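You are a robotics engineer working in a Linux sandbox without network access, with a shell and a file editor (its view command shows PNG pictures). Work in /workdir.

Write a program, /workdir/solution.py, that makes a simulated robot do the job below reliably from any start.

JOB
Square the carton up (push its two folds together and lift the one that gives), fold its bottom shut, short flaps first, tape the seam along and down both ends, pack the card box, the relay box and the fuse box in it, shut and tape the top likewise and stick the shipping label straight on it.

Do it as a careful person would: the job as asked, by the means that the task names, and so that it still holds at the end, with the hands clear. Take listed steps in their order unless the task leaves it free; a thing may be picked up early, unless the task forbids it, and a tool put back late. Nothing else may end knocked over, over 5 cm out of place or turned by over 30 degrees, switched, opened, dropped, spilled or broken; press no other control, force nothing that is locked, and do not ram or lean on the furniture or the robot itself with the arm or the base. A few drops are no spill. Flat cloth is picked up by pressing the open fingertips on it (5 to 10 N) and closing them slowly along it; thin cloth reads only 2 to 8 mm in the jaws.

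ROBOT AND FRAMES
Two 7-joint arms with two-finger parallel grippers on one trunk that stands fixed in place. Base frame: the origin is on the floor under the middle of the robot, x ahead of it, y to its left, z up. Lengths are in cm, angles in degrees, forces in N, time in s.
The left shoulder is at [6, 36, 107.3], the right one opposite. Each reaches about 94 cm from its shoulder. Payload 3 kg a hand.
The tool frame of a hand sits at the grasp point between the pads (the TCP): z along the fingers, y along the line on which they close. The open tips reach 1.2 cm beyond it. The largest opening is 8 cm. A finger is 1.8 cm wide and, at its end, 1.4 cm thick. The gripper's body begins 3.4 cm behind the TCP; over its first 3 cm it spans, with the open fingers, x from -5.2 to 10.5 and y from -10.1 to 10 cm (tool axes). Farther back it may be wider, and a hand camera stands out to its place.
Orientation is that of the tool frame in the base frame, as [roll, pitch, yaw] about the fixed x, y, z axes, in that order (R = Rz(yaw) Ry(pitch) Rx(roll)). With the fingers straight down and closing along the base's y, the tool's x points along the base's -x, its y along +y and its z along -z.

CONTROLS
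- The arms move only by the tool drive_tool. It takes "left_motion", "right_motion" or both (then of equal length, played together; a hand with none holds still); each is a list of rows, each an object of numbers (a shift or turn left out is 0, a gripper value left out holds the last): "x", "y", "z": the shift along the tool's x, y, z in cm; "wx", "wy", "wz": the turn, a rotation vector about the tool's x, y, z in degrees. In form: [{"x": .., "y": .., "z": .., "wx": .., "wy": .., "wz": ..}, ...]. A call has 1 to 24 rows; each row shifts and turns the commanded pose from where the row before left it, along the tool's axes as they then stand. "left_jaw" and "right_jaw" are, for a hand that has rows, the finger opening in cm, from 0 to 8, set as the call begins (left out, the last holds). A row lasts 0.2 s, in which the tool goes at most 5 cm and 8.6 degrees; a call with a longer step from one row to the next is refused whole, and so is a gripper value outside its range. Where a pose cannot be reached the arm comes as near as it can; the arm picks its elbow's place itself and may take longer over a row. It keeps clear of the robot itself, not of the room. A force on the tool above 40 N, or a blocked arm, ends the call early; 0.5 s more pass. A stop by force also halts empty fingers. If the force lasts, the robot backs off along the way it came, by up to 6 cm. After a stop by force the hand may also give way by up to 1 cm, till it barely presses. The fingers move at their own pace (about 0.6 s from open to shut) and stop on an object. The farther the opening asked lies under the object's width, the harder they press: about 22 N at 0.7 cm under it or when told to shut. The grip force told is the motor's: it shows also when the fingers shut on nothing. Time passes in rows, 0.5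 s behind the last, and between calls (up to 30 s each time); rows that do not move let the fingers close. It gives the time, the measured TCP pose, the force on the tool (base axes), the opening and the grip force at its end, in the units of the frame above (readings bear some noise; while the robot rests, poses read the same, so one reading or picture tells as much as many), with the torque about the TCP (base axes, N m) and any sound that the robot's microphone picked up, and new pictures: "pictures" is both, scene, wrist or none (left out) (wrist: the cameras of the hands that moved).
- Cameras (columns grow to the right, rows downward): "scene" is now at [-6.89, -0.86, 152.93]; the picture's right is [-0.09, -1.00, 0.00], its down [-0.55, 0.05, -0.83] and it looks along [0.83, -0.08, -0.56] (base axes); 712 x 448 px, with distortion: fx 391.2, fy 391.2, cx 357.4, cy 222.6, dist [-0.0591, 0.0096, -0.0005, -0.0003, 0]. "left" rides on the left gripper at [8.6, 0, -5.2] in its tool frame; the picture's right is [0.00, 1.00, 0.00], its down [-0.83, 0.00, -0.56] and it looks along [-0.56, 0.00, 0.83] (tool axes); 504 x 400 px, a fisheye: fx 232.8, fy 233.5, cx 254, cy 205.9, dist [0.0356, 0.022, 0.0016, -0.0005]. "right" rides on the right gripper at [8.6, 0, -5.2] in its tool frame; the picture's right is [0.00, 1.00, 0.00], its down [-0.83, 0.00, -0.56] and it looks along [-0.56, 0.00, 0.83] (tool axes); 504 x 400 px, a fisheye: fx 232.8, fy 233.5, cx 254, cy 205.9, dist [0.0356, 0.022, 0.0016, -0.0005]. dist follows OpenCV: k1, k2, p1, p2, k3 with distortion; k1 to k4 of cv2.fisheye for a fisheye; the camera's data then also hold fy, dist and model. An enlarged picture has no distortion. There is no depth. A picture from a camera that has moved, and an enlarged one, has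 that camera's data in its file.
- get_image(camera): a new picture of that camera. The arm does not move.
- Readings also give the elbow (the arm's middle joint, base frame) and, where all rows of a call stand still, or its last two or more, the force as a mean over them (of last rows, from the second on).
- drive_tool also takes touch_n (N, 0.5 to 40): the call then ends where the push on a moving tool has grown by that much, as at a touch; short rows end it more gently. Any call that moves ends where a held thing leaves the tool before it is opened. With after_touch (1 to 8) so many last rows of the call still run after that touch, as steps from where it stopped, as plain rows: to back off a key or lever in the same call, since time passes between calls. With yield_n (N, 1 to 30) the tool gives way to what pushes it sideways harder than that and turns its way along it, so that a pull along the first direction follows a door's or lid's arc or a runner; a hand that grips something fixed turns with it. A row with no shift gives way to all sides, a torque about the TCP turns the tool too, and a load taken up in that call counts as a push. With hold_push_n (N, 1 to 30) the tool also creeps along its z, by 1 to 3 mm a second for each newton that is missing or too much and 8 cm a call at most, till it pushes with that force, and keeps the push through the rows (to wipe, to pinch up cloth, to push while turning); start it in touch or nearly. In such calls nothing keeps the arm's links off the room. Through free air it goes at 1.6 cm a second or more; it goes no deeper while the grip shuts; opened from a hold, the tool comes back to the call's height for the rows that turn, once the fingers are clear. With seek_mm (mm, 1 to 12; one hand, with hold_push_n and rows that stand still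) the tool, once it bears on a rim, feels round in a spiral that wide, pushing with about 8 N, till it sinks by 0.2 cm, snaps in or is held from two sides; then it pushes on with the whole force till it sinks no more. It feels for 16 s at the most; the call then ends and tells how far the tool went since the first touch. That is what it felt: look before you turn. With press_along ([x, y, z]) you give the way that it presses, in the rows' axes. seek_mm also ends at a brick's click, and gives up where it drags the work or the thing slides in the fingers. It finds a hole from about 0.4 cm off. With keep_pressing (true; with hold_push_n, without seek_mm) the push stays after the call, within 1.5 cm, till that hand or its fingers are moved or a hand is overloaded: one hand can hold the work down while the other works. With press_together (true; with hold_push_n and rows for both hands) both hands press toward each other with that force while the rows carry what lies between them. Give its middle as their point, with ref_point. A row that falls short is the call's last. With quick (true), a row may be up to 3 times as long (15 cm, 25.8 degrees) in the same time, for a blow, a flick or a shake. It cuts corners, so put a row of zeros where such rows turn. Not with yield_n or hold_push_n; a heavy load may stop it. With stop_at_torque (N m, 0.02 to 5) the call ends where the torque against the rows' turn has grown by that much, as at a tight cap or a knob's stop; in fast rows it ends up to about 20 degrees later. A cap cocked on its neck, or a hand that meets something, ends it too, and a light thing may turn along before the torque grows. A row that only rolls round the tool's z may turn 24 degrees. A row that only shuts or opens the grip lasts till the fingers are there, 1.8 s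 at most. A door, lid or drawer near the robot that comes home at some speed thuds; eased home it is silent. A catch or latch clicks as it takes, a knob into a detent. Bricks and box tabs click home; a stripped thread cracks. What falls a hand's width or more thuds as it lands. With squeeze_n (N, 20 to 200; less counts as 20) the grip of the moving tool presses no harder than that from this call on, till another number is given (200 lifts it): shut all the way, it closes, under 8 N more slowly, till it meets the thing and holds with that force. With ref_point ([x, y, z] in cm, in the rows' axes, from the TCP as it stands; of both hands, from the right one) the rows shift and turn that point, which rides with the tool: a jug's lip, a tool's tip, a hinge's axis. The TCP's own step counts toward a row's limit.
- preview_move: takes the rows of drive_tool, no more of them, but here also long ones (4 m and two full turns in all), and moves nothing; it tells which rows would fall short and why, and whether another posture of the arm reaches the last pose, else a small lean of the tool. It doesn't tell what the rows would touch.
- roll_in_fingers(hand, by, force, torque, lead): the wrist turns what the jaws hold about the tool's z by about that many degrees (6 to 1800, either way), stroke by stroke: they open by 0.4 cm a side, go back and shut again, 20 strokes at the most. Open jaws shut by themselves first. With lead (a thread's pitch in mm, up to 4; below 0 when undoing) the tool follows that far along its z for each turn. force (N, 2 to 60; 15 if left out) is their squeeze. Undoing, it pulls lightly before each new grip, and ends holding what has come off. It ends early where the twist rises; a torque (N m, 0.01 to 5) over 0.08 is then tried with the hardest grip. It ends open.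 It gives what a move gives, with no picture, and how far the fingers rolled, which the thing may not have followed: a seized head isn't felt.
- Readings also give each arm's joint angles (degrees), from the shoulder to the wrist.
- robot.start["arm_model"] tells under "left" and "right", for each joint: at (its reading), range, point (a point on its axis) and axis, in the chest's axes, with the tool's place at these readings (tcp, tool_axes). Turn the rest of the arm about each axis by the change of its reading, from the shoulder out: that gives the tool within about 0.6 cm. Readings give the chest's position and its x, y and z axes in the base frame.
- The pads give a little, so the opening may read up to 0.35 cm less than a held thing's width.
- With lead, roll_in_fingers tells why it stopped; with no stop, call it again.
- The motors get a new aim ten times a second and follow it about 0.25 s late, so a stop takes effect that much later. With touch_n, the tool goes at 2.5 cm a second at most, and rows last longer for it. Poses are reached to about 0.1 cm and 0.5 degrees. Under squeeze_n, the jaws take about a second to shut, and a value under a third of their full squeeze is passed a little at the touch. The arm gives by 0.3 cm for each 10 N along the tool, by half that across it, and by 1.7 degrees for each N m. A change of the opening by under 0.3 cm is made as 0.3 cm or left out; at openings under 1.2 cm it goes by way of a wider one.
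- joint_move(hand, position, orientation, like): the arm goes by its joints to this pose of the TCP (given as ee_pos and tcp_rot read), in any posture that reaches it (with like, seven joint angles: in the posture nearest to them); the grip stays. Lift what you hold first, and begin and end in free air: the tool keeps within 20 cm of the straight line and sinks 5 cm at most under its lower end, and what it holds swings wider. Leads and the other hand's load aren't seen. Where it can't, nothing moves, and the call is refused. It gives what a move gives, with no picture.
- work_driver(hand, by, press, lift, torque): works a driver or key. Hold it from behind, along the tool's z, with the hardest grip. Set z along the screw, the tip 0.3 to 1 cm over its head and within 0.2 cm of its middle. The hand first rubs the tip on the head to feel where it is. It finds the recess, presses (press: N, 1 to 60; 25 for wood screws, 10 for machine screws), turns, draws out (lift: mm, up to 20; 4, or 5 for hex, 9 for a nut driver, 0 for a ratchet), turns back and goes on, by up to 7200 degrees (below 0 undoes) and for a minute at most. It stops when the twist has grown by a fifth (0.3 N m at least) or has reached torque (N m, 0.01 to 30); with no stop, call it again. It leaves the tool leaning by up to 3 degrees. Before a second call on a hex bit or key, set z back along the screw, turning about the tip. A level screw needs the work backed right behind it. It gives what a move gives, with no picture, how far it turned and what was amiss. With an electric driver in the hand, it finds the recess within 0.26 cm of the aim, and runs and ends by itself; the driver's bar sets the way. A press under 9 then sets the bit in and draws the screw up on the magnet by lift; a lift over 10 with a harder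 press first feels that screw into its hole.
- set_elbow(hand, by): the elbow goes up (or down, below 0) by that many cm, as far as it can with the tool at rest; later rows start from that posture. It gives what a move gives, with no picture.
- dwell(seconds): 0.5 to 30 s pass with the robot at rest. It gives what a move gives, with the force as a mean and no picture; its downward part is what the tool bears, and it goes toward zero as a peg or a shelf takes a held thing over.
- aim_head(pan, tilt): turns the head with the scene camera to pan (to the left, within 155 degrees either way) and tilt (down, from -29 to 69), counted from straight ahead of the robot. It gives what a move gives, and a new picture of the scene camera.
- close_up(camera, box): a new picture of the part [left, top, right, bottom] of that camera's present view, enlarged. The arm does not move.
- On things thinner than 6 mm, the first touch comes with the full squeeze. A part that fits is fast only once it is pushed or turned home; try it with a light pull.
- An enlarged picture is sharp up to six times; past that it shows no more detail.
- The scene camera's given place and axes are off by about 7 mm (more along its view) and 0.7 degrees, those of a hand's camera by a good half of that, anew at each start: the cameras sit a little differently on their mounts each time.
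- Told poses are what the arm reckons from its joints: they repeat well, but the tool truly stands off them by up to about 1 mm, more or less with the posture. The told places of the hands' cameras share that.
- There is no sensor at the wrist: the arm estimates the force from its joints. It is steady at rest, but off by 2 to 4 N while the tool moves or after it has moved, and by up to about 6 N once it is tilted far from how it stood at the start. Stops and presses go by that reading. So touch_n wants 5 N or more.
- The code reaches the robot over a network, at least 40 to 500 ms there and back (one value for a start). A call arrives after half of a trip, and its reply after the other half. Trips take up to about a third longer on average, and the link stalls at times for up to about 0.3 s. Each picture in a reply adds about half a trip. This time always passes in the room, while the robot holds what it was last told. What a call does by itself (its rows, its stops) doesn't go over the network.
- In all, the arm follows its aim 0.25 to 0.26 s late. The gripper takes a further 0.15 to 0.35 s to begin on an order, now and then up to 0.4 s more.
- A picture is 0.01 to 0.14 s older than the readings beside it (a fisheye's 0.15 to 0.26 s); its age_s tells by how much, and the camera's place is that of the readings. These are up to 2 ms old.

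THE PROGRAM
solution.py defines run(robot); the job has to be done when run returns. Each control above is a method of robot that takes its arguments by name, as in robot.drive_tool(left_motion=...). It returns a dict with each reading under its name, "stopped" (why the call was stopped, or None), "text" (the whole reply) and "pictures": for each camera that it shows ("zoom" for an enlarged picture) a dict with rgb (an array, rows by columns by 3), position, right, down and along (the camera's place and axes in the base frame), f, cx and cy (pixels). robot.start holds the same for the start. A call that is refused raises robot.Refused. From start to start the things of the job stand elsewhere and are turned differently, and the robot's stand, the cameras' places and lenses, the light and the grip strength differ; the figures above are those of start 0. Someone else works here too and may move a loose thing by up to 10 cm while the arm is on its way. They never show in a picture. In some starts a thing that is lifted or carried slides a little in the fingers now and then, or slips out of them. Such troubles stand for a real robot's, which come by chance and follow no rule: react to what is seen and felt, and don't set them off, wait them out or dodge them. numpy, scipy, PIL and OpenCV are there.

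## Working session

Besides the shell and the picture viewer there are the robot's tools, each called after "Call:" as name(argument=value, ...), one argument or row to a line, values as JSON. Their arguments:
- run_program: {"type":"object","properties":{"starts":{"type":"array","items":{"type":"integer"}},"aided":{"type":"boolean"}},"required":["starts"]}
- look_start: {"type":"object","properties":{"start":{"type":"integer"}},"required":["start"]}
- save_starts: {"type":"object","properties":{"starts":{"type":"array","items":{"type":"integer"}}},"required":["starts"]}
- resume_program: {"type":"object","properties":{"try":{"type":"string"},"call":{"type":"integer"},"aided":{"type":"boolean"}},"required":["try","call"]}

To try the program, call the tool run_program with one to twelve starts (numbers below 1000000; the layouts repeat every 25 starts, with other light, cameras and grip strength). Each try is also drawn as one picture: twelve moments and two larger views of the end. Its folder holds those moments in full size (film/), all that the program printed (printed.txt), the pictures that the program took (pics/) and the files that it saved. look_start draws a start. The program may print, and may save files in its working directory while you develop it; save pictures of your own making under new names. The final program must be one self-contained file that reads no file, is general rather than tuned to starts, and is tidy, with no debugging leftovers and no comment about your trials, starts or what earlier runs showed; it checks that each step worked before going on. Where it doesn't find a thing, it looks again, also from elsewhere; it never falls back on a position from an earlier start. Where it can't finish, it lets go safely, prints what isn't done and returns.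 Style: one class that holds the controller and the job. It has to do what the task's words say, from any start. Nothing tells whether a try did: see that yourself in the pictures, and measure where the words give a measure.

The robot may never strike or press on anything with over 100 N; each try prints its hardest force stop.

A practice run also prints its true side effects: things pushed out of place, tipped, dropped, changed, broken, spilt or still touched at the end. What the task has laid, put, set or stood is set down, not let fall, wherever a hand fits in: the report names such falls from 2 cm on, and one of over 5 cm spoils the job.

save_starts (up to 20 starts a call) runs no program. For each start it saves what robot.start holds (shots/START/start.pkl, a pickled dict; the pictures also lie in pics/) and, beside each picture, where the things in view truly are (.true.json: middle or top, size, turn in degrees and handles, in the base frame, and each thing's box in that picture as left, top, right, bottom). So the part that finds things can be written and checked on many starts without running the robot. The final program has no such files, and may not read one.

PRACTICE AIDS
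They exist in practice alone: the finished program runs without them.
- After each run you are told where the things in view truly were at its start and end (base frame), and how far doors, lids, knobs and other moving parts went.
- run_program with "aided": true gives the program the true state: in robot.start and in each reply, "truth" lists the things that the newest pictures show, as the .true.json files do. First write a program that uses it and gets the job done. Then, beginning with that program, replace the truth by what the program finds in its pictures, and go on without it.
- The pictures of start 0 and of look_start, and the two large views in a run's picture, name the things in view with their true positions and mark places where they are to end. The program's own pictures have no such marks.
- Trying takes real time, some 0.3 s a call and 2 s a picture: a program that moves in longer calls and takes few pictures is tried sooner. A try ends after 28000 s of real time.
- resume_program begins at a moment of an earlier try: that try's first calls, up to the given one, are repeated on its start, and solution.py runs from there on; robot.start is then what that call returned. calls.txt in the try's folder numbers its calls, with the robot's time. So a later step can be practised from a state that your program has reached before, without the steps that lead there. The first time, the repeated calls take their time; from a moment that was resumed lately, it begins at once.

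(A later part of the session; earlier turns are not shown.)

```bash
cd /workdir && cat src/c_vis.py src/e_box.py
```

```text
# ---------------------------------------------------------------- vision

def ramp(x, low, high):
    return np.clip((x - low) / (high - low), 0, 1)


def likeness(rgb, colour):
    """How much each pixel has the named colour, from 0 to 1. The table's grey is (1, 1, 1) in rgb."""
    r, g, b = np.moveaxis(rgb, -1, 0)
    light, warm, red = (r + g + b) / 3, (r - b) / (r + b + 0.15), (r - g) / (r + g + 0.15)
    if colour == 'brown':
        return ramp(warm, 0.02, 0.21)
    if colour == 'black':
        return ramp(np.log(b + 0.01), 0, -1.0) * np.maximum(ramp(red, 0.09, 0.06), ramp(r, 0.5, 0.4))
    if colour == 'white':
        return ramp(light, 1.0, 1.8)
    if colour == 'yellow':
        return ramp(warm - 2.2 * np.maximum(red, 0), 0.02, 0.3)
    if colour == 'orange':
        return ramp(red, 0.02, 0.17)
    if colour == 'deep orange':
        return ramp(red + warm, 0.35, 0.48)
    return ramp(red - 0.4 * np.maximum(warm, 0), 0.02, 0.2)


def eye_of(view, mounts):
    """The camera's place and axes, corrected by what is known of its mounting error."""
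    error = mounts[view['camera']]
    return view['position'] + view['axes'] @ error[:3], turned(view['axes'], error[3:])


def pixels(view, mounts, points):
    eye, axes = eye_of(view, mounts)
    x, y, z = np.moveaxis((points - eye) @ axes, -1, 0)
    k = view.get('dist')
    if view.get('model') == 'fisheye':
        r = np.hypot(x, y) + 1e-9
        t = np.arctan2(r, z)
        gain = t * (1 + k[0] * t ** 2 + k[1] * t ** 4 + k[2] * t ** 6 + k[3] * t ** 8) / r
        a, b = x * gain, y * gain
    else:
        a, b = x / np.maximum(z, 1e-3), y / np.maximum(z, 1e-3)
        if k is not None:
            r2 = np.minimum(a * a + b * b, 3)
            gain = 1 + k[0] * r2 + k[1] * r2 ** 2 + k[4] * r2 ** 3
            a, b = (a * gain + 2 * k[2] * a * b + k[3] * (r2 + 2 * a * a),
                    b * gain + 2 * k[3] * a * b + k[2] * (r2 + 2 * b * b))
    return view['f'] * a + view['cx'], view.get('fy', view['f']) * b + view['cy']


def colours_at(view, mounts, points):
    """The picture's colours at a two-dimensional array of points; NaN where it doesn't show them."""
    u, v = (np.float32(np.clip(c, -9, 9999)) for c in pixels(view, mounts, points))
    return cv2.remap(view['image'], u, v, cv2.INTER_LINEAR, borderValue=(np.nan,) * 3)


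def floor_plan(corner, counts, step):
    x, y = np.indices(counts) * step
    return np.dstack([corner[0] + x, corner[1] + y, x * 0 + TABLE])


def table_grey(view, mounts, cast=None):
    """The table's colour in a picture; cast is that colour in an earlier one of the same camera."""
    rgb = colours_at(view, mounts, floor_plan((57, -80), (57, 154), 0.7)).reshape(-1, 3)
    rgb = rgb[rgb.sum(1) > 120]
    grey, slack = (np.ones(3), 0.16) if cast is None else (cast, 0.07)
    for _ in range(4):
        r, g, b = (rgb / grey).T
        near = abs(r - b) < slack * (r + b)
        if slack < 0.1:
            near &= abs(np.log(g + 1e-3)) < 0.45
        if near.sum() < 30:
            break
        grey, slack = np.median(rgb[near], 0), 0.07
    return grey


def search(view, mounts, shapes, zone, yaws, hidden=()):
    """Roughly, the pose (x, y, yaw) within zone at which the outlines of shapes(pose) best hold their colours."""
    eye, step, rim = eye_of(view, mounts)[0], 0.4, 3
    pose, score = vec(np.mean(zone[0]), np.mean(zone[1]), 0), -1
    cube = np.array([(*corner, 1) for corner in itertools.product((-1, 1), repeat=3)]).T
    for _ in range(3):
        matches = 0
        for i, (_, colour) in enumerate(shapes(pose)):
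            rays = np.array([np.moveaxis(shapes(vec(*pose[:2], yaw))[i][0] @ cube, 1, 2) for yaw in yaws]) - eye
            shadows = (eye + rays * (TABLE - eye[2]) / rays[..., 2:])[..., :2] - pose[:2]
            low = shadows.min((0, 1, 2)) - (rim + 1) * step
            size = np.int32((shadows.max((0, 1, 2)) - low) / step) + rim + 2
            plan = floor_plan(np.array(zone)[:, 0] + low, np.int32(np.ptp(zone, axis=1) / step) + size, step)
            seen = np.float32(np.nan_to_num(likeness(colours_at(view, mounts, plan), colour), nan=0.1))
            seen[pierced(hidden, eye, plan.reshape(-1, 3)).reshape(seen.shape)] = 0.1
            patterns = []
            for shadow in np.int32((shadows - low)[..., ::-1] / step * 16):
                inside = np.zeros(size, np.uint8)
                for corners in shadow:
                    cv2.fillConvexPoly(inside, cv2.convexHull(corners), 1, shift=4)
                ring = cv2.dilate(inside, np.ones((3, 3), np.uint8), iterations=rim) - inside
                patterns.append(np.float32(inside / inside.sum() - ring / ring.sum()))
            matches = matches + np.array([cv2.matchTemplate(seen, p, cv2.TM_CCORR) for p in patterns])
        turn, row, column = np.unravel_index(matches.argmax(), matches.shape)
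        pose, score = vec(zone[0][0] + row * step, zone[1][0] + column * step, yaws[turn]), matches.max() / (i + 1)
    return pose, score


def outline(view, mounts, parts, colour, reach, hidden=()):
    """Looks for the colour's edge within reach of the parts' outline.

    Returns the outline's points where it is found (as cuboid number and place), the normals
    of the planes of sight through the edge in the camera's axes, and how many points were tried.
    """
    eye, axes = eye_of(view, mounts)
    number, place, axis = edge_points(parts, 0.5)
    points, tangent = points_of(parts, number, place), parts[number, :, axis]
    normal = unit(np.cross(tangent, points - eye))
    ahead, behind = (pierced(parts, eye, points + side * 0.01 * normal) for side in (1, -1))
    normal[ahead] *= -1
    keep = (ahead != behind) & ~pierced(parts, eye, points + 0.8 * normal) & ~pierced(hidden, eye, points)
    number, place, points, tangent, normal = (a[keep] for a in (number, place, points, tangent, normal))
    if not keep.any():
        return number, place, normal, 0
    pixel = np.linalg.norm(points - eye, axis=1).mean() / view['f']
    step, flank = max(pixel / 2, reach / 16), 6
    count = int(reach / step) + 2
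    offsets = step * (np.arange(2 * (count + flank)) - count - flank + 0.5)
    profile = likeness(colours_at(view, mounts, points[:, None] + normal[:, None] * offsets[:, None]), colour)
    shown = np.isfinite(profile).all(1)
    total = np.pad(np.cumsum(np.nan_to_num(profile), 1), ((0, 0), (1, 0)))
    drop = (2 * total[:, flank:-flank] - total[:, :-2 * flank] - total[:, 2 * flank:]) / flank
    best = drop.argmax(1)
    a, b, c = (drop[np.arange(len(best)), np.clip(best + i, 0, 2 * count)] for i in (-1, 0, 1))
    found = shown & (b > 0.2) & (best > 0) & (best < 2 * count)
    offset = step * (best - count + 0.5 * (a - c) / np.minimum(a - 2 * b + c, -1e-6))
    planes = unit(np.cross(tangent, points + normal * offset[:, None] - eye)) @ axes
    return number[found], place[found], planes[found], shown.sum()


def refine(views, mounts, shapes, start, slack, reaches, hidden=()):
    """Fits numbers to the outlines in the views.

    shapes(numbers) gives a list of (parts, colour); mounts may be a function of the numbers too.
    slack is how far each number may be from its start. Returns the numbers and the share of the
    outline that agrees with the pictures.
    """
    mounts_of = mounts if callable(mounts) else lambda _: mounts
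    start, slack = np.array(start, float), np.array(slack, float)
    numbers, share = start, 0.0
    for reach in reaches:
        edges = [(view, i, outline(view, mounts_of(numbers), parts, colour, reach, hidden))
                 for view in views for i, (parts, colour) in enumerate(shapes(numbers))]

        def misses(trial):
            models, rows = shapes(trial), []
            for view, i, (number, place, planes, _) in edges:
                eye, axes = eye_of(view, mounts_of(trial))
                rows.append(((points_of(models[i][0], number, place) - eye) @ axes * planes).sum(1))
            return np.concatenate(rows)

        def costs(trial):
            miss = misses(trial) / (0.25 * reach)
            return np.concatenate([0.5 * np.sign(miss) * np.sqrt(np.log1p(miss ** 2)), (trial - start) / slack])

        numbers = least_squares(costs, numbers, x_scale=slack, max_nfev=12, ftol=1e-3).x
        share = (abs(misses(numbers)) < 0.25).sum() / max(sum(edge[2][3] for edge in edges), 30)
    return numbers, share


def guess_gun(views, mounts, low, high):
    """Roughly, the place and axes of the gun between the corners low and high, however it lies.

    Random poses are rated by the colours that the views show at the handle, the hub and the roll.
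    Brown counts little against a pose, since the carton may hide a part.
    """
    def colours(view, points, red):
        rgb = colours_at(view, mounts, points)
        right = np.where(red, likeness(rgb, 'red'), likeness(rgb, 'deep orange') - likeness(rgb, 'red'))
        return np.nan_to_num(np.maximum(right, 0.4 * likeness(rgb, 'brown')) - 0.5)

    ring, middle = np.array([rz(a)[:, 0] for a in range(0, 360, 40)]), vec(-8.7, -1.7, 0)
    marks = np.vstack([middle + np.outer(range(-6, 7), (1, 0, 0)), ROLL + 2.5 * (ring + UP),
                       ROLL + 4.5 * ring + 2.5 * UP, ROLL + 5.2 * ring + UP, ROLL + 5.2 * ring - UP]) - middle
    normals = np.vstack([np.zeros((13, 3)), np.tile(UP, (18, 1)), ring, ring])
    random, count = np.random.default_rng(0), 12000
    cloud = random.uniform(low, high, (500, 500, 3))
    places = cloud.reshape(-1, 3)[np.argsort(-sum(colours(view, cloud, True) for view in views), None)[:200]]
    places, turns = random.choice(places, count), Rotation.from_quat(random.normal(size=(count, 4)))
    for spread in (2, 1.2, 0.7, 0.4, 0):
        axes = turns.as_matrix()
        points = places[:, None] + marks @ np.swapaxes(axes, 1, 2)
        score = sum((colours(view, points, np.arange(len(marks)) < 22)
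                     * (((view['position'] - places)[:, None] @ axes)[:, 0] @ normals.T >= 0)).sum(1) for view in views)
        height = points[..., 2].min(1) - TABLE
        score -= 100 * (height < -0.5 - spread) + 6 * (height > 1.5 + spread)
        best = random.choice(np.argsort(-score)[:1 + int(30 * spread)], count)
        places = places[best] + random.normal(0, spread / 2, (count, 3))
        turns = turns[best] * Rotation.from_rotvec(random.normal(0, spread, (count, 3)) * (25, 5, 5), degrees=True)
    return places[0] - turns[0].apply(middle), turns[0].as_matrix()

    # ------------------------------------------------------------ handling the boxes

    def room(self, poses, opening, *but):
        """The least gap between a hand in these poses and the things."""
        others = self.bulk(*but)
        return min(gap(hand_parts(pose, opening), others) for pose in poses)

    def free_opening(self, hand, name, pose, grasp, room):
        """The widest opening with which the hand has room for this grasp of the box at pose, or None."""
        target, width = within(pose, grasp), self.size(name)[1]
        if reachable(hand, target) and reachable(hand, raised(target, 11)):
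            for opening in (8, width + 2, width + 0.9):
                if (self.room([raised(target, z) for z in (0, 3, 6)], opening, name) >= room
                        and gap(hand_parts(target, opening), self.solid(name, pose)) > 0.3):
                    return opening
        return None

    def free_spots(self, name, wanted):
        """Wanted places for a box that leave room for the fingers, from the handiest on."""
        now, others, size = self.things[name], self.bulk(name), self.size(name)
        spots = [vec(x, y, now[2] + wrap(yaw - now[2], 180)) for x in np.arange(self.front + 3, 90, 1.5)
                 for y in np.arange(self.left_edge - 3, -12, -1.5) for yaw in (0, 45, 90, 135)]
        spots = [spot for spot in spots if (abs(spot - now) > (1, 1, 10)).any()]
        for spot in sorted(spots, key=lambda s: np.hypot(*(s - now)[:2]) + abs(s[2] - now[2]) / 30 + max(s[0] - 70, 0)):
            x, y, _ = abs(rz(spot[2])) @ size / 2
            if spot[0] - x > self.front - 1 and spot[1] + y < self.left_edge:
                free = gap(on_table([cuboid(UP, size / 2 + (0, 1.5, 0))], spot), others) > 1.2
                if free and all(wanted(name, spot + (error, error, 0)) for error in (-0.5, 0.5)):
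                    yield spot

    def route(self, name, grasp, spot, heights):
        """The poses that take a box to the spot at the lowest of the heights at which it gets by, or None."""
        now, others = self.things[name], self.bulk(name)
        stations = np.linspace(now, spot, int(np.hypot(*(spot - now)[:2]) / 2 + abs(spot[2] - now[2]) / 15) + 2)
        for height in heights:
            way = [raised(within(station, grasp), height) for station in stations]
            boxes = [placed(self.solid(name, station), height * UP, np.eye(3)) for station in stations[1:]]
            if min(gap(box, others) for box in boxes) > 0.7 and self.room(way[1:], self.size(name)[1], name) > 0.4:
                return way
        return None

    def plan_shift(self, names, wanted, lifted=True):
        """The easiest way to carry, or else drag, one of the boxes to a spot where it is wanted, or None."""
        spots = {name: list(itertools.islice(self.free_spots(name, wanted), 150 if lifted else 25)) for name in names}
        for room, hand, name in itertools.product((0.8, 0.2), HANDS, names):
            now = self.things[name]
            for grasp in box_grasps(self.size(name), lifted):
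                opening = self.free_opening(hand, name, now, grasp, room)
                for spot in spots[name] if opening else ():
                    twist = wrist_angle(hand, within(spot, grasp)) - wrist_angle(hand, within(now, grasp))
                    if abs(twist) < 150 and self.free_opening(hand, name, spot, grasp, 0.6):
                        heights = (1.5, 4.6, 9, 20) if lifted else (0.3,)
                        if self.route(name, grasp, spot, heights):
                            return hand, name, grasp, opening, spot, heights
        return None

    def plan_unblocking(self, name):
        """A move that frees a box which can't be lifted where it lies: of a neighbour, or a drag of the box itself."""
        def apart(other, pose):
            return gap(self.solid(other, pose), self.solid(name, self.things[name])) > 5

        def handy(_, pose):
            plain = itertools.islice(box_grasps(self.size(name), True), 2)
            return any(self.free_opening(LEFT, name, pose, grasp, 1) for grasp in plain)

        near = [other for other in BOXES if other != name and other in self.things and not apart(other, self.things[other])]
        return (self.plan_shift(near, lambda other, pose: apart(other, pose) and self.out_of_the_way(other, pose))
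                or self.plan_shift([name], handy, lifted=False))

    def take(self, hand, name, grasp, opening):
        """Closes the hand on a box. Returns False, with the hand clear, if the box has been moved."""
        self.reach(hand, raised(within(self.things[name], grasp), 6.5), opening)
        if not self.stayed(name, hand):
            return False
        target, width = within(self.things[name], grasp), self.size(name)[1]
        if self.move({hand: [raised(target, 4), target]}, step=1, touch=8):
            if self.clasp(hand, name, width, 20, 0.5 + 6 * abs(grasp[1][0, 1])):
                return True
            self.grip(hand, opening)
        self.lift(hand, 11)
        self.find(name)
        self.load = None
        return False

    def carry(self, hand, name, grasp, spot, heights):
        """Takes the held box to the spot and sets it down."""
        way = self.route(name, grasp, spot, heights) or [self.aim[hand]]
        self.move({hand: way + [raised(within(spot, grasp), heights[0])]}, step=2.5)
        self.move({hand: [raised(within(spot, grasp), -0.1)]}, step=0.8, touch=8)
        self.things[name] = spot
        self.release(hand, 1.1)
        self.lift(hand, 11, step=2.5)

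    def shift(self, names, wanted):
        """Moves those of the boxes that aren't where they are wanted(name, pose)."""
        for _ in range(3 * len(names) + 3):
            astray = [name for name in names if not wanted(name, self.things[name])]
            if not astray:
                return
            plan = self.plan_shift(astray, wanted) or next(filter(None, map(self.plan_unblocking, astray)), None)
            if not plan:
                raise RuntimeError(f'there is no way to move the {astray[0]}')
            hand, name, grasp, opening, spot, heights = plan
            self.park(RIGHT if hand == LEFT else LEFT)
            if self.take(hand, name, grasp, opening):
                self.carry(hand, name, grasp, spot, heights)
                self.stayed(name, hand)
        raise RuntimeError('a box does not stay where it is needed')
```

```bash
cd /workdir && cat src/f_erect.py src/g_fold.py src/i_pack.py
```

```text
    # ------------------------------------------------------------ erecting the carton

    def flat_goal(self):
        return vec(self.front + 8.5, -16, 0)

    def out_of_the_way(self, name, pose):
        """Whether a box leaves room for the carton and for the left hand that works on it."""
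        goal = self.flat_goal()
        lane = on_table([cuboid((0, 22, 2), (3.5, 13, 2)), cuboid((1, 0, 2), (14, 18, 2))], goal)
        fold = on_table([cuboid((-3, HALF_L, 2), (11, 1.5, 2))], self.things['carton'])
        return gap(self.solid(name, pose), np.vstack([lane, fold])) > 1.5

    def slide_flat(self):
        """Clamps the flat carton between the closed fingertips and slides it within easy reach."""
        def fingertips(hand, inward, z=TABLE + 0.3):
            return at_fold(hand, offset, inward + BOARD * (abs(offset) > HALF_H), z, roll=15)

        def merit(x, hand):
            pose = at_fold(hand, x, -1, TABLE + 0.3, roll=15)
            poses = [within(flat, pose) for flat in np.linspace(self.things['carton'], goal, 4)]
            return min(self.room(poses, 0, 'carton'), 1) - abs(x) / 20 - 50 * max(stretch(hand, poses[0]) - 0.99, 0)

        # The carton creeps a little in the clamp, so the hands go on that much farther.
        goal = moved(self.flat_goal(), np.clip(self.flat_goal()[0] - self.things['carton'][0], -1.2, 1.2))
        offset = max((0, -3, 3, -8, 8, -11), key=lambda x: min(merit(x, hand) for hand in HANDS))
        for hand in HANDS:
            self.reach(hand, within(self.things['carton'], fingertips(hand, -1, TABLE + 11)), 0)
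        if not self.stayed('carton', *HANDS):
            return
        flat = self.things['carton']
        self.together(lambda hand: [fingertips(hand, -1, TABLE + 4)], frame=flat, step=2.5)
        if self.together(lambda hand: [fingertips(hand, -1)], frame=flat, step=1, touch=8):
            inward = self.press(INWARD, fingertips, flat, 10, 1.5)
            way = np.linspace(flat, goal, 8)
            self.together(lambda hand: [within(station, fingertips(hand, inward)) for station in way], step=1.2, turn=3)
            self.together(lambda hand: [fingertips(hand, -1)], frame=goal, step=1)
            self.things['carton'] = self.flat_goal()
        self.together(lambda hand: [raised(self.aim[hand], 11)], step=2.5)

    def prepare_flat(self):
        """Makes room, brings the flat carton to its place and leaves the hands over its folds."""
        for _ in range(6):
            self.shift(list(BOXES), self.out_of_the_way)
            if (abs(self.things['carton'] - self.flat_goal()) > (2.2, 2, 4)).any():
                self.slide_flat()
                continue
            for hand in HANDS:
                self.reach(hand, within(self.things['carton'], at_fold(hand, 0, -1, TABLE + 11)), 5)
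            if self.stayed('carton', *HANDS):
                return
        raise RuntimeError('the flat carton does not come to its place')

    def square_up(self):
        """Pushes the two folds together, lifts the right one, which gives, and swings it over the top."""
        def low(hand, inward):
            return at_fold(hand, 0, inward, TABLE + (0.3 if hand == LEFT else 0.8))

        def swung(hand, angle):
            if hand == LEFT:
                tilt, back = np.interp(angle, (45, 75), (8, 20)), np.interp(angle, (30, 60, 88, 102), (0, 0.4, 0.8, 13))
                return at_fold(hand, 0, -back, TABLE + 0.3 + 0.015 * tilt + np.interp(angle, (88, 102), (0, 5)), tilt)
            radius = 2 * HALF_W - np.interp(angle, (22, 45, 80, 100), (0, 0.3, 0.3, 0.6))
            return at_fold(hand, 0, 2 * HALF_W - radius * cos(angle) - BOARD * sin(angle),
                           TABLE + BOARD * (1 - cos(angle)) + radius * sin(angle))

        for push in (24, 28, 32):
            self.prepare_flat()
            flat = self.things['carton']
            self.together(lambda hand: [raised(low(hand, -1), 4)], frame=flat, step=2.5)
            if not self.together(lambda hand: [low(hand, -1)], frame=flat, step=1, touch=8):
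                raise RuntimeError('something lies beside the folds')
            self.press(INWARD, low, flat, push, 3)
            self.lift(RIGHT, 3, step=0.3)
            self.together(lambda hand: [swung(hand, angle) for angle in range(18, 103, 7)], frame=flat, step=1.2)
            # Folded card springs back: bend it on to its stop, then let it come back slowly.
            self.move({RIGHT: [swung(RIGHT, angle) for angle in (109, 116, 123)]}, flat, step=1.2)
            self.move({RIGHT: [swung(RIGHT, angle) for angle in (130, 137, 144)]}, flat, step=0.5, touch=12)
            self.move({RIGHT: [swung(RIGHT, angle) for angle in range(123, 66, -7)]}, flat, step=0.5, touch=10)
            self.lift(RIGHT, 6, step=1.5)
            self.park()
            view = self.zoom(skeleton(lying_carton(flat, 60)))
            numbers, share = refine([view], self.mounts, lambda trial: [(lying_carton(trial, trial[3]), 'brown')],
                                    (*flat, 75), (3, 3, 10, 20), (3, 1.2, 0.5), self.bulk('carton'))
            if share > 0.6 and numbers[3] > 58:
                self.things['carton'], self.angles[0] = numbers[:3], numbers[3]
                return
            self.find('carton')
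        raise RuntimeError('the carton does not open')

    def hands_beside(self, pose, jaws, margin):
        """Brings both hands to pose(hand, inward) in the carton's frame, a little short of its walls."""
        for _ in range(4):
            carton = self.things['carton']
            for hand in HANDS:
                self.reach(hand, self.aloft(hand, (within(carton, pose(hand, -9))[0], leaning(hand, 0))), jaws)
            if self.stayed('carton', *HANDS):
                carton = self.things['carton']
                self.together(lambda hand: [raised(pose(hand, -margin - 1), 16), raised(pose(hand, -margin), 6)], frame=carton)
                if self.together(lambda hand: [pose(hand, -margin)], frame=carton, step=1, touch=10):
                    return carton
                self.together(lambda hand: [raised(self.aim[hand], 16)], step=2)
        raise RuntimeError('the hands do not get beside the carton')

    def hoist(self, held, frame):
        """Clamps the carton between the hands and lifts it off the table. Returns how far in they press."""
        inward = max(self.press(INWARD, held, frame, 12, 2.5), 0.6)
        self.together(lambda hand: [held(hand, inward), raised(held(hand, inward), 4)], frame=frame, step=1)
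        return self.press(INWARD, lambda hand, depth: raised(held(hand, depth), 4), frame, 12, inward + 1.2, inward)

    def set_down(self, held, inward, frame):
        """Lowers the clamped carton till the hands are at held(hand, inward), and takes them away."""
        if self.pressing(INWARD, frame) < 4:
            raise RuntimeError('the carton has left the hands')
        self.together(lambda hand: [raised(held(hand, inward), 2)], frame=frame, step=2)
        self.together(lambda hand: [held(hand, inward)], frame=frame, step=0.4)
        self.together(lambda hand: [held(hand, -3)], frame=frame, step=0.7)
        self.together(lambda hand: [raised(held(hand, -7.5), 21)], frame=frame)

    def slide_carton(self, goal, from_above=False):
        """Clamps the half shut carton and slides it. From above, the hands pass over the gun, but only push sideways."""
        def held(hand, inward):
            if from_above:
                return tip_at(vec(0, SIDE[hand] * (HALF_W + BOARD - inward), self.rim - 2), leaning(hand, 10), -0.9)
            return sideways(hand, vec(0, 0, self.rim - 3.3), 0, HALF_W + BOARD - inward, 8)

        carton = self.hands_beside(held, 7, 2)
        inward = self.press(INWARD, held, carton, 12, 2.5)
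        way = np.linspace(carton, goal, 6)
        self.together(lambda hand: [within(station, held(hand, inward)) for station in way], step=1, turn=3)
        self.things['carton'] = goal
        self.together(lambda hand: [held(hand, -2), raised(held(hand, -7.5), 18)], frame=goal, step=2)
        self.find('carton')

    def stand_up(self):
        """Squeezes the tube square between both hands and stands it on its top flaps."""
        def held(hand, inward, z=TABLE + 11.2, roll=-90, y=-11.2 * cos(self.angles[0]) / sin(self.angles[0])):
            return sideways(hand, vec(0, y, z), roll, HALF_L + BOARD - inward)

        if not self.rim:
            inward = self.hoist(held, self.hands_beside(held, np.interp(self.angles[0], (60, 72), (4, 7)), 4))
            goal = vec(min(self.front + 12.8, 70.5) + 2.35, self.bench[1], 0)
            self.together(lambda hand: [held(hand, inward, TABLE + 22, roll, 0) for roll in range(-90, 1, 15)],
                          frame=goal, step=2, turn=6)
            self.set_down(lambda hand, depth: held(hand, depth, TABLE + 13.5, 0, 0), inward, goal)
            self.things['carton'], self.rim, self.angles[0] = moved(goal, -2.35, 0, 90), BOTTOM_RIM, 90
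        self.find('carton')


    # ------------------------------------------------------------ folding the bottom

    def fold_short_flaps(self):
        """Folds both short flaps far past flat with the inner fingers, since they spring back by nearly half."""
        def fork(hand, inward, up):
            place = vec(SIDE[hand] * (HALF_L + 5.5 - inward), 0, BOTTOM_RIM - BOARD + up + TIP)
            return place, rz(-90) @ DOWN

        carton = self.approach('carton', {hand: fork(hand, -5, 14) for hand in HANDS}, 8)
        for way in (((-3, 6.5), (2, 6), (3, 3.5), (3.3, -3.6), (2, -3.6)), ((3.3, -3.6), (3.3, 5), (0, 14))):
            self.together(lambda hand: [fork(hand, *station) for station in way], frame=carton, step=1)
        self.expect(0, 90, 0, 90)

    def spin(self):
        """Turns the carton by a long flap till its seam points away from the robot."""
        grasp = vec(0, -HALF_W - BOARD / 2, BOTTOM_RIM + FLAP - 1.3), DOWN
        carton = self.approach('carton', {RIGHT: raised(grasp, 6)}, 4)
        self.move({RIGHT: [grasp]}, carton, step=1.5)
        self.grip(RIGHT, 0)
        self.move({RIGHT: [within(station, grasp) for station in np.linspace(carton, self.bench, 18)]}, turn=6)
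        self.things['carton'] = self.bench
        self.grip(RIGHT, 4)
        self.lift(RIGHT, 6)
        self.find('carton')
        if (abs(self.things['carton'] - self.bench) > (2, 3, 8)).any():
            raise RuntimeError('the carton has not followed the hand')

    def fold_long_flaps(self):
        """Presses both long flaps flat, so that they stay about half shut."""
        def pushing(hand, angle):
            return on_flap(hand, BOTTOM_RIM, angle, 35, 0, 5.5)

        carton = self.approach('carton', {hand: raised(pushing(hand, -50), 10) for hand in HANDS}, 6)
        for angles in (range(-50, 96, 13), (95,), range(80, -11, -15)):
            self.together(lambda hand: [pushing(hand, angle) for angle in angles], frame=carton, step=1.5)
        self.expect(45, 90, 45, 90)

    # ------------------------------------------------------------ packing

    def turn_over(self):
        """Takes the carton by its long walls and rolls it upright."""
        def held(hand, inward, x=2.5, z=TABLE + 12, roll=-180):
            return sideways(hand, vec(x, 0, z), roll, HALF_W + BOARD - inward, 8)

        if self.rim == BOTTOM_RIM:
            carton = self.hands_beside(held, 7, 2.5)
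            inward = self.hoist(held, carton)
            self.together(lambda hand: [held(hand, inward, z=TABLE + 21)], frame=carton, step=2)
            self.together(lambda hand: [held(hand, inward, -2.5, TABLE + 22, roll) for roll in range(-180, 1, 15)],
                          frame=self.bench, step=2, turn=6)
            self.set_down(lambda hand, depth: held(hand, depth, -2.5, TABLE + 7, 0), inward, self.bench)
            self.things['carton'], self.rim, self.angles = self.bench, TOP_RIM, vec(90, 0, 0, 0, 0)
        self.find('carton')

    def spread_flaps(self):
        """Bends the long top flaps outward, to make room for the hand."""
        def hooked(hand, y, z, tilt):
            return beside(hand, 0, y, TOP_RIM + z, tilt)

        carton = self.approach('carton', {hand: hooked(hand, 14, 17, 20) for hand in HANDS}, 4)
        for way in (((6.5, 11.7, 15), (6.5, 6.2, 15), (10, 6.2, 10), (13, 4.7, 10), (14.5, 1.7, 10), (14.5, 0, 10)),
                    ((14.5, 5, 10), (16, 14, 10))):
            self.together(lambda hand: [hooked(hand, *station) for station in way], frame=carton, step=2)
        self.expect(-45, 0, -45, 0)

    def packing_grasp(self, name, pose):
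        """The grasp and the opening with which the right hand can take a box at this pose to the carton, or None."""
        for flip in (0, 180):
            grasp = vec(0, 0, TABLE + self.size(name)[2] - 0.7), rz(flip) @ DOWN @ ry(16)
            opening = self.free_opening(RIGHT, name, pose, grasp, 0.5)
            if opening:
                return grasp, opening
        return None

    def pack(self, name, x, roll, floor):
        """Sets a box crosswise on the floor height. The hand fills the carton's length, so it rolls to reach x."""
        def inside(up):
            z = floor + (height - 0.7) * cos(roll) + width / 2 * sin(roll) + up
            return vec(x, 0, z), ry(roll) @ rz(90) @ DOWN @ ry(16)

        for _ in range(4):
            self.shift([name], self.packing_grasp)
            self.park(LEFT)
            grasp, opening = self.packing_grasp(name, self.things[name])
            if self.take(RIGHT, name, grasp, opening):
                break
        else:
            raise RuntimeError(f'the {name} does not come into the hand')
        carton, (_, width, height) = self.things['carton'], self.size(name)
        self.move({RIGHT: [raised(self.aim[RIGHT], 24), within(carton, inside(24))]}, step=2.5, turn=6)
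        if self.move({RIGHT: [inside(1.5)]}, carton, step=1.5, touch=8):
            self.move({RIGHT: [inside(0.2)]}, carton, step=0.5, touch=8)
        if self.aim[RIGHT][0][2] > inside(2.5)[0][2]:
            self.move({RIGHT: [inside(24)]}, carton, step=2)
            self.carry(RIGHT, name, grasp, self.things[name], (24,))
            self.find('carton')
            raise RuntimeError(f'the {name} catches on something')
        self.release(RIGHT, 1.1)
        del self.things[name]
        self.move({RIGHT: [inside(5)]}, carton, step=1.5)

    def pack_boxes(self):
        """Packs the card box and pushes it to the near end, then stacks the other two in the middle."""
        def pushing(x, z):
            return vec(x, 0, TABLE + z), ry(4) @ rz(90) @ DOWN @ ry(16)

        if 'card box' in self.things:
            self.pack('card box', -2.8, 20, TABLE + 0.7)
            self.move({RIGHT: [pushing(0.9, 9), pushing(0.9, 3.5)]}, self.things['carton'], step=1.5, jaws=0)
            self.grip(RIGHT, 8)
            self.move({RIGHT: [pushing(-1.1, 3.5), pushing(-0.6, 3.5)]}, self.things['carton'], step=0.7)
            self.lift(RIGHT, 24)
        floor = TABLE + 0.4
        for name, x in (('relay box', -0.8), ('fuse box', -1.1)):
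            if name in self.things:
                self.pack(name, x, 8, floor)
                self.lift(RIGHT, 20)
            floor += self.size(name)[2]
        self.expect(-45, 0, -45, 0)

    # ------------------------------------------------------------ closing

    def fold_top_short_flaps(self):
        """Folds both short flaps in by opening the jaws, and on down as far as the boxes allow."""
        def fork(hand, up):
            return beside(hand, -SIDE[hand] * (HALF_L + 2.3), 0, TOP_RIM + up, 18)

        carton = self.approach('carton', {hand: fork(hand, 14) for hand in (RIGHT, LEFT)}, 0)
        self.together(lambda hand: [fork(hand, 6.2)], frame=carton, step=1.5)
        for jaws in (2, 3.5, 5, 6.5, 8):
            self.together(lambda hand: [fork(hand, 6.2)], frame=carton, jaws=jaws)
        self.together(lambda hand: [fork(hand, -2.1)], frame=carton, step=1)
        self.together(lambda hand: [fork(hand, 14)], frame=carton, step=1.5)
        self.expect(-45, 65, -45, 65)

    def fold_top_long_flaps(self):
        """The right hand holds the short flaps flat till the left long flap lies on them, then folds the other."""
        def pushing(hand, angles):
            tilt, x = (np.interp(angles[0], (30, 90), (60, 50)), -5) if hand == LEFT else (50, 2)
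            return [on_flap(hand, TOP_RIM, angle, tilt, x, np.interp(angle, (-20, 60), (7, 5))) for angle in angles]

        def at(hand, *stations):
            return [beside(hand, -5 if hand == LEFT else 0, y, TOP_RIM + z, tilt) for y, z, tilt in stations]

        carton = self.approach('carton', {RIGHT: at(RIGHT, (1.5, 14, 15))[0], LEFT: at(LEFT, (24, 14, 40))[0]}, 8)
        self.move({RIGHT: at(RIGHT, (1.5, -1, 15))}, carton, step=1)
        self.move({LEFT: at(LEFT, (18, 3.7, 60))}, carton, step=2, jaws=6)
        self.move({LEFT: pushing(LEFT, range(-55, 36, 15))}, carton, step=1)
        self.move({LEFT: pushing(LEFT, range(60, 76, 15))}, carton, step=1)
        self.move({RIGHT: at(RIGHT, (2.5, 5.7, 15), (6, 13.7, 20), (22, 13.7, 35), (18, 3.7, 50))}, carton, step=2)
        self.move({LEFT: pushing(LEFT, [96])}, carton, step=1)
        self.move({RIGHT: pushing(RIGHT, range(-54, 97, 15))}, carton, step=1)
        self.together(lambda hand: pushing(hand, range(81, 5, -15)), frame=carton, step=1.5)
        self.expect(45, 90, 45, 90)
```

```bash
cd /workdir && cat src/j_label.py src/z_run.py dev/build.py dev/hook.py dev/x_drop.py
```

```text
    # ------------------------------------------------------------ labelling

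    def take_label(self, heading):
        """Pinches the corner that juts out of the feeder."""
        def pinch(z, pitch=32, back=0.0):
            return pinching(heading, TABLE + FEEDER[2] + 0.5 + z, pitch, back)

        label = self.approach('label', {LEFT: pinch(8, back=5)}, 2.5)
        self.move({LEFT: [pinch(0, back=4)]}, label, step=2)
        if not self.move({LEFT: [pinch(0)]}, label, step=1, touch=10):
            raise RuntimeError('something is in the way of the label')
        self.grip(LEFT, 0)
        self.move({LEFT: [pinch(3, 28, 0.3), pinch(12, 24, 2)]}, label, step=1)

    def label_error(self, spot, slope):
        """How far the label is off the spot (x, y, yaw), when it slopes down to the carton's top by so much."""
        def shapes(trial):
            axes = rz(trial[2]) @ ry(trial[3]) @ rx(trial[4])
            middle = vec(*trial[:2], TOP_RIM + 0.2 + 7.5 * sin(slope))
            return [(placed(sheet_parts(LABEL, vec(0, 0, 0), 0), middle, axes), 'white')]

        guess, hand = (*spot, slope, slope), hand_parts(self.pose(LEFT), 0)
        view = self.zoom(skeleton(grown(shapes(guess)[0][0], 3)))
        pose, share = refine([view], self.mounts, shapes, guess, (3, 3, 15, 4, 4), (2.5, 1, 0.4), grown(hand, 0.4))
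        if share < 0.5:
            raise RuntimeError('the label is not on the carton')
        return vec(*((pose[:3] - spot) @ rz(spot[2]))[:2], pose[2] - spot[2])

    def lay_label(self):
        """Lays the label straight on the left flap, tacks it with the right hand and lets go."""
        def pinch(z, back=0.0):
            return pinching(heading, TOP_RIM + 0.2 + z, 24, back)

        label, heading = self.things['label'], max(-60, -72 - self.things['label'][2])
        frame = spot = moved(self.things['carton'], 0, 4.2)
        if self.opening(LEFT) > 0.5 or self.settle('label', [self.zoom(skeleton(feeder_parts(label)))], label):
            self.take_label(heading)
            self.move({LEFT: [pinch(10)]}, frame, step=2.5)
        else:
            self.reach(LEFT, within(frame, pinch(10)))
        for tries_left in (3, 2, 1, 0):
            self.move({LEFT: [pinch(6), pinch(2.5)]}, frame, step=1)
            error = self.label_error(spot, 10)
            if (abs(error) < (0.8, 0.3, 1.2)).all() or not tries_left:
                break
            self.lift(LEFT, 3.5, step=1)
            frame = moved(frame, *-error)
        self.reach(RIGHT, within(spot, dab(4.2, -2.5, 5, 25)), 0)
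        self.press({RIGHT: -UP}, lambda _, depth: dab(4.2, -2.5, 0.8 - depth, 25), spot, 8, 2)
        self.move({LEFT: [pinch(2.8)] * 3}, frame, jaws=1.3)
        self.move({LEFT: [pinch(2.8, 4)]}, frame, step=0.6)

    def press_label(self):
        """Presses the label down all over, and checks that it lies straight."""
        spot = moved(self.things['carton'], 0, 4.2)
        self.park(LEFT)
        self.reach(RIGHT, within(spot, dab(1.6, -2.7, 3)), 5)
        for x, y in itertools.product((1.6, -1.6), (-2.7, 0, 2.7)):
            self.move({RIGHT: [raised(self.aim[RIGHT], 1.2), within(spot, dab(x, y, 1))]}, step=2)
            self.move({RIGHT: [dab(x, y, -1)]}, spot, step=0.25, touch=12)
        self.find('carton')
        if (abs(self.label_error(moved(self.things['carton'], 0, 4.2), 0)) > (3, 1, 5)).any():
            raise RuntimeError('the label is not straight')

    # ------------------------------------------------------------ the whole job

    def steps(self):
        return [('find the things', self.survey), ('square the carton up', self.square_up),
                ('stand it upside down', self.stand_up), ('fold the short bottom flaps', self.fold_short_flaps),
                ('turn the carton lengthwise', self.spin), ('fold the long bottom flaps', self.fold_long_flaps),
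                ('tape the bottom', self.tape), ('turn the carton upright', self.turn_over),
                ('open its top', self.spread_flaps), ('pack the boxes', self.pack_boxes),
                ('fold the short top flaps', self.fold_top_short_flaps),
                ('fold the long top flaps', self.fold_top_long_flaps), ('tape the top', self.tape),
                ('lay the label on', self.lay_label), ('press it down', self.press_label),
                ('put the gun in its place', self.slide_gun_home)]

    def retrieve(self):
        """Looks for what has left the hands in some unknown way."""
        if self.load == 'gun':
            self.retrieve_gun()
        else:
            self.find(self.load)
        self.load = None

    def attempt(self, action):
        """Returns whether the action went well. If it did not, the hands are taken clear."""
        try:
            action()
            return True
        except (RuntimeError, self.robot.Refused) as trouble:
            print(f'Trouble: {trouble}')
        try:
            self.let_go()
        except (RuntimeError, self.robot.Refused) as trouble:
            print(f'The hands are not clear: {trouble}')
        return False

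    def perform(self, step):
        """Does a step, and begins it again if it goes wrong. Returns whether it is done."""
        for _ in range(4):
            if self.attempt(step):
                return True
            if self.load and not self.attempt(self.retrieve):
                self.attempt(self.retrieve)
        return False

    def work(self):
        steps = self.steps()
        while steps and self.perform(steps[0][1]):
            del steps[0]
        print('Not done: ' + ', '.join(what for what, _ in steps) if steps else 'The job is done.')


def run(robot):
    Packer(robot).work()
#!/usr/bin/env python3
# build.py final | dev [LAST] [RUN STAGE] | exp RUN CALL < snippet (defines EXP(self))
import sys,glob,pickle,zlib,base64,os
src=''.join(open(f).read() for f in sorted(glob.glob('/workdir/src/*.py'))); a=sys.argv
enc=lambda st:base64.b64encode(zlib.compress(pickle.dumps(st))).decode()
run=lambda n:sorted(glob.glob(f'/workdir/runs/{n}*'))[0]
if a[1]=='exp':
    d=run(a[2]); n=int(a[3])
    if os.path.exists(d+'/at.pkl'): at,head=pickle.load(open(d+'/at.pkl','rb')); st=dict(at[n],head=head,stage=0)
    else: st=pickle.load(open(d+'/state1.pkl','rb')); st['calls']=n; del st['aim']
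    src+=open('/workdir/dev/hook.py').read()+f'LAST=99\nSTATE={enc(st)!r}\n'+sys.stdin.read(); print('resume',os.path.basename(d),'call',n)
elif a[1]=='dev':
    last=int(a[2]) if len(a)>2 else 99; s=''
    if len(a)>3:
        d=run(a[3]); st=pickle.load(open(f'{d}/state{a[4]}.pkl','rb')); s=enc(st); print('resume',os.path.basename(d),'call',st['calls'])
    src+=open('/workdir/dev/hook.py').read()+f'LAST={last}\nSTATE={s!r}\n'
open('/workdir/solution.py','w').write(src); compile(src,'s','exec'); print(src.count('\n'),'lines')


# ================= dev hook
AT = {}
import copy, pickle, base64, zlib, time, traceback, sys
np.set_printoptions(precision=2, suppress=True, linewidth=200)
_refine, _search = refine, search
say = print; OUT = None
def print(*a, **k):
    global OUT
    OUT = OUT or open('dev.txt', 'w'); say(*a, file=OUT, flush=True)
    if EXP is not None or LOUD or str(a[0]).startswith(('FAILED', 'Not done', 'Trouble', 'The ', 'SLID')): say(*a)
LOUD = False; WATCH = True
def refine(views, *a, **k):
    r = _refine(views, *a, **k); f = sys._getframe(1)
    print('   fit', f.f_locals.get('name', f.f_code.co_name), '+'.join(v['camera'][0] for v in views), r[0][-4:] if len(r[0]) > 8 else r[0].round(1), '%.2f' % r[1], DEV.err(f.f_locals.get('name'), r[0]))
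    mounts = a[0](r[0]) if callable(a[0]) else a[0]; hidden = a[5] if len(a) > 5 else ()
    for j, v in enumerate(views):
        im = np.ascontiguousarray(v['rgb'][..., ::-1])
        for parts, colour in a[1](r[0]):
            eye, axes = eye_of(v, mounts); number, place, axis = edge_points(parts, 0.5); pts = points_of(parts, number, place)
            nrm = unit(np.cross(parts[number, :, axis], pts - eye)); A, B = (pierced(parts, eye, pts + sd * 0.01 * nrm) for sd in (1, -1))
            for P, col in ((pts[A != B], (0, 0, 255)), (points_of(parts, *outline(v, mounts, parts, colour, 0.3, hidden)[:2]), (0, 255, 0))):
                for u, w in zip(*pixels(v, mounts, P)): cv2.circle(im, (int(np.clip(u, -9, 9999)), int(np.clip(w, -9, 9999))), 1, col, -1)
        cv2.imwrite('fit%03d_%d.jpg' % (DEV.calls, j), im)
    return r
def search(*a, **k):
    r = _search(*a, **k); print('   search', r[0], '%.2f' % r[1]); return r
class Dev(Packer):
    calls = 0; T = {}
    held = {}
    def moment(self, hand): return vec(*self.reading[hand + '_moment'])
    def let_go(self):
        e = sys.exc_info()[2] or None
        self.call('get_image', camera='scene'); print('   at trouble', self.flaps()); super().let_go()
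    def watch(self, r):
        for h in HANDS:
            if not self.holds(h): self.held.pop(h, None); continue
            p, R = self.pose(h)
            for t in r.get('truth') or []:
                if t['name'] in (*BOXES, 'red tape gun') and np.linalg.norm(vec(*t['centre']) - p) < (10 if 'gun' in t['name'] else 5.5):
                    rel = (vec(*t['centre']) - p) @ R; old = self.held.setdefault(h, rel)
                    if np.linalg.norm(rel - old) > 0.45: print('   slid #%d' % self.calls, t['name'], (rel - old).round(1), [f.name + str(f.lineno) for f in traceback.extract_stack()[-6:-3]]); self.held[h] = rel
    def call(self, control, **a):
        if WATCH and control == 'drive_tool' and (any(self.holds(h) for h in HANDS) or a.get('squeeze_n') == 20) and sys._getframe(2).f_code.co_name != 'press': a['pictures'] = 'scene'
        try: r = super().call(control, **a)
        except self.robot.Refused as e:
            print('REFUSED', control, e); raise
        self.calls += 1; AT[self.calls] = copy.deepcopy({k: self.__dict__[k] for k in self.__dict__ if k not in ('robot', 'reading', 'head', 'heard')})
        if control == 'joint_move': AT[self.calls]['aim'][a['hand']] = self.pose(a['hand'])
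        for t in r.get('truth') or []: self.T[t['name']] = t
        if control == 'drive_tool': self.watch(r)
        f = sys._getframe(1); chain = []
        while f:
            if f.f_locals.get('self') is self and f.f_code.co_name not in ('move', 'together', 'work', 'call', '<lambda>', '<genexpr>'): chain.append('%s:%d' % (f.f_code.co_name, f.f_lineno))
            f = f.f_back
        lines = [l[:230] for l in r['text'].split('\n') if any(k in l for k in ('out of reach', 'leant', 'heard', 'would meet', 'stopped in', 'left the'))]
        if control in ('drive_tool', 'joint_move'):
            hs = [h for h in HANDS if h + '_motion' in a or a.get('hand') == h]
            LOG.write('%d %s %s %s\n' % (self.calls, control[0], '<'.join(chain[:3]), ' | '.join('%s %s F%s M%s w%.2f q%s' % (h[0], self.pose(h)[0].round(1), self.force(h).round(0), r[h + '_moment'], self.opening(h), np.round(r[h + '_joint angles']).astype(int)) for h in hs)) + ''.join('      > %s\n' % l for l in lines)); LOG.flush()
        if r['stopped'] or any('heard' not in l for l in lines): print('  #%d' % self.calls, '<'.join(chain[:2]), r['stopped'] and r['stopped'][:110] or lines)
        return r
    def err(self, name, p):
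        t = self.T.get({'gun': 'red tape gun', 'label': 'shipping label'}.get(name, name))
        if not t or len(p) not in (3, 8): return ''
        p = p[:3]
        c, yaw = vec(*t['centre']), t['yaw'] + 90 * (name == 'label')
        if name == 'carton':
            if not self.rim: yaw += 90
            else:
                c = c + 8.67 * min((rz(yaw + 90)[:, 0], rz(yaw - 90)[:, 0]), key=lambda d: np.hypot(*(c + 8.67 * d - p)[:2]))
        return 'err %s' % vec(*(p - c)[:2], wrap(p[2] - yaw, 180)).round(1)
    def show(self, tag='', cam='scene'):
        self.T.clear(); self.call('get_image', camera=cam); t = self.T.get('carton', {})
        print(tag, ' | '.join('%s F%s' % (self.pose(h)[0].round(1), self.force(h).round(0)) for h in HANDS), self.flaps(), t.get('centre'), t.get('yaw'))
    def flaps(self):
        return ' '.join('%s=%.0f' % (''.join(w[0] for w in n.split()[1:3]), t['now']) for n, t in sorted(self.T.items(), key=lambda i: i[0].split()[-2:]) if 'now' in t)
    def work(self):
        first = 0
        if STATE:
            state = pickle.loads(zlib.decompress(base64.b64decode(STATE))); first = state.pop('stage')
            if 'form' in state:
                f = state.pop('form'); state['rim'], state['angles'] = (None, vec(f[1], 0, 0, 0, 0)) if len(f) == 2 else (f[1], vec(90, *f[2]))
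            self.__dict__.update(state); self.things = dict(self.things)
        for i, (what, step) in list(enumerate(self.steps()))[first:LAST] if EXP is None else [(first, ('exp', lambda: EXP(self)))]:
            t0 = time.time()
            def traced(step=step):
                try: step()
                except RuntimeError as e:
                    print('   raised #%d' % self.calls, [(f.name, f.lineno) for f in traceback.extract_tb(e.__traceback__)][-5:]); raise
            try:
                if EXP is not None: step()
                elif not self.perform(traced): raise RuntimeError('given up')
            except Exception as e:
                print('FAILED', what, repr(e)[:200], [(f.name, f.lineno) for f in traceback.extract_tb(e.__traceback__)][-4:]); self.call('get_image', camera='scene'); print(self.flaps()); return
            print('== %d %s: call %d t %.0f real %.0f' % (i, what, self.calls, self.reading.get('clock', 0), time.time() - t0), self.flaps())
            self.done = i + 1; state = {k: v for k, v in self.__dict__.items() if k not in ('robot', 'reading')}
            state.update(stage=i + 1, head={k: (v[..., :0] if k == 'rgb' else v) for k, v in self.head.items() if k != 'image'})
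            pickle.dump(state, open('state%d.pkl' % (i + 1), 'wb'))
def run(robot):
    global DEV, LOG
    LOG = open('log.txt', 'w'); DEV = Dev(robot); DEV.work(); say('end at stage', DEV.__dict__.get('done'))
    pickle.dump((AT, {k: (v[..., :0] if k == 'rgb' else v) for k, v in DEV.head.items() if k != 'image'}), open('at.pkl', 'wb'))
EXP = None
_likeness = likeness
def likeness(rgb, colour):
    r = _likeness(rgb, colour); f = sys._getframe(1)
    if f.f_code.co_name == 'expect': print('   flap', f.f_locals['there'], r.size, '%.2f' % np.nanmean(r))
    return r
def _gun(self):
    self.T.clear(); self.call('get_image', camera='scene'); t = self.T.get('red tape gun')
    p, R = self.pose(RIGHT); G = R @ (ry(-19.7) @ DOWN).T
    if t: print('   gun centre off', (vec(*t['centre']) - p) @ G + HANDLE, 'handle', (vec(*t['handles'][0]) - p) @ G + HANDLE - (-9.35, -1.68, 0))
Dev.gun = _gun
def lab(self, s):
    self.T.clear(); self.call('get_image', camera='scene'); t = self.T.get('shipping label', {})
    c = self.things['carton']; p = vec(*t.get('centre', (0, 0, 0))); loc = (p - (*c[:2], 0)) @ rz(c[2])
    print(s, loc.round(1), 'yaw', round(wrap(t.get('yaw', 0) + 90 - c[2], 180), 1), 'tilt', t.get('tilt'), t.get('foot_top_z'), self.force(LEFT).round(0), self.force(RIGHT).round(0), self.opening(LEFT), self.heard); self.heard = ''
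    if t: self.zoom([p + (8, 8, 3), p - (8, 8, 3), p + (8, -8, 0), p + (-8, 8, 0)])
def gun_truth(self, tag):
    self.T.clear(); self.call('get_image', camera='scene'); t = self.T.get('red tape gun', {})
    print(tag, t.get('centre'), 'yaw', t.get('yaw'), 'tilt', t.get('tilt'), 'carton', self.things['carton'].round(1))
_spot = Packer.spot_gun
def spot(self):
    p, A = _spot(self); print('  spot', p.round(1), Rotation.from_matrix(A).as_euler('xyz', degrees=True).round(0), 'option', self.plan_gun_grasp(p, A)); return p, A
Packer.spot_gun = spot
def drop(self, share, second=False):
    """drop the gun at a share of the outbound path"""
    top = self.rim + 0.2; carton = self.things['carton']
    self.find('gun'); self.grip_gun(on_handle())
    a = raised(self.aim[RIGHT], 14); b = within(moved(carton, 0, -18), taping(-3, top + 11, 0)); c = within(carton, taping(4, top + 11, 0))
    way = [a, between(a, b, min(share, 1))] + ([between(b, c, share - 1)] if share > 1 else [])
    try:
        self.move({RIGHT: way}, step=3); self.grip(RIGHT, 8); self.call('dwell', seconds=1.5)
    except RuntimeError as e: print(e)
    self.let_go(); gun_truth(self, 'dropped at %.2f:' % share)
    t0 = self.reading['clock']
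    ok = self.attempt(self.retrieve) or self.attempt(self.retrieve)
    gun_truth(self, 'retrieved %s in %.0f s' % (ok, self.reading['clock'] - t0))
    if (abs(self.things['carton'] - self.bench) > (1, 2.5, 4.5)).any():
        self.slide_carton(self.bench); print('carton back', self.things['carton'])
    return ok
def lay(self, pose_axes, xy, z):
    """set the gun down in a chosen attitude by letting it fall a little"""
    self.find('gun'); self.grip_gun(on_handle()); self.lift(RIGHT, 14)
    self.move({RIGHT: [handle_grasp(vec(*xy, z), pose_axes, -4, 19, 0, 0)]}, step=2, turn=5); self.grip(RIGHT, 8); self.call('dwell', seconds=1.5)
    self.lift(RIGHT, 12); self.park(); gun_truth(self, 'laid:')
    t0 = self.reading['clock']
    ok = self.attempt(self.retrieve) or self.attempt(self.retrieve)
    gun_truth(self, 'retrieved %s in %.0f s' % (ok, self.reading['clock'] - t0)); return ok
WATCH = False
def print(*a, **k):
    global OUT
    OUT = OUT or open('dev.txt', 'w'); say(*a, file=OUT, flush=True)
    if not str(a[0]).startswith(('   fit', '   search', '   at trouble')) or 'spot_gun' in a[1:2]: say(*a)
```

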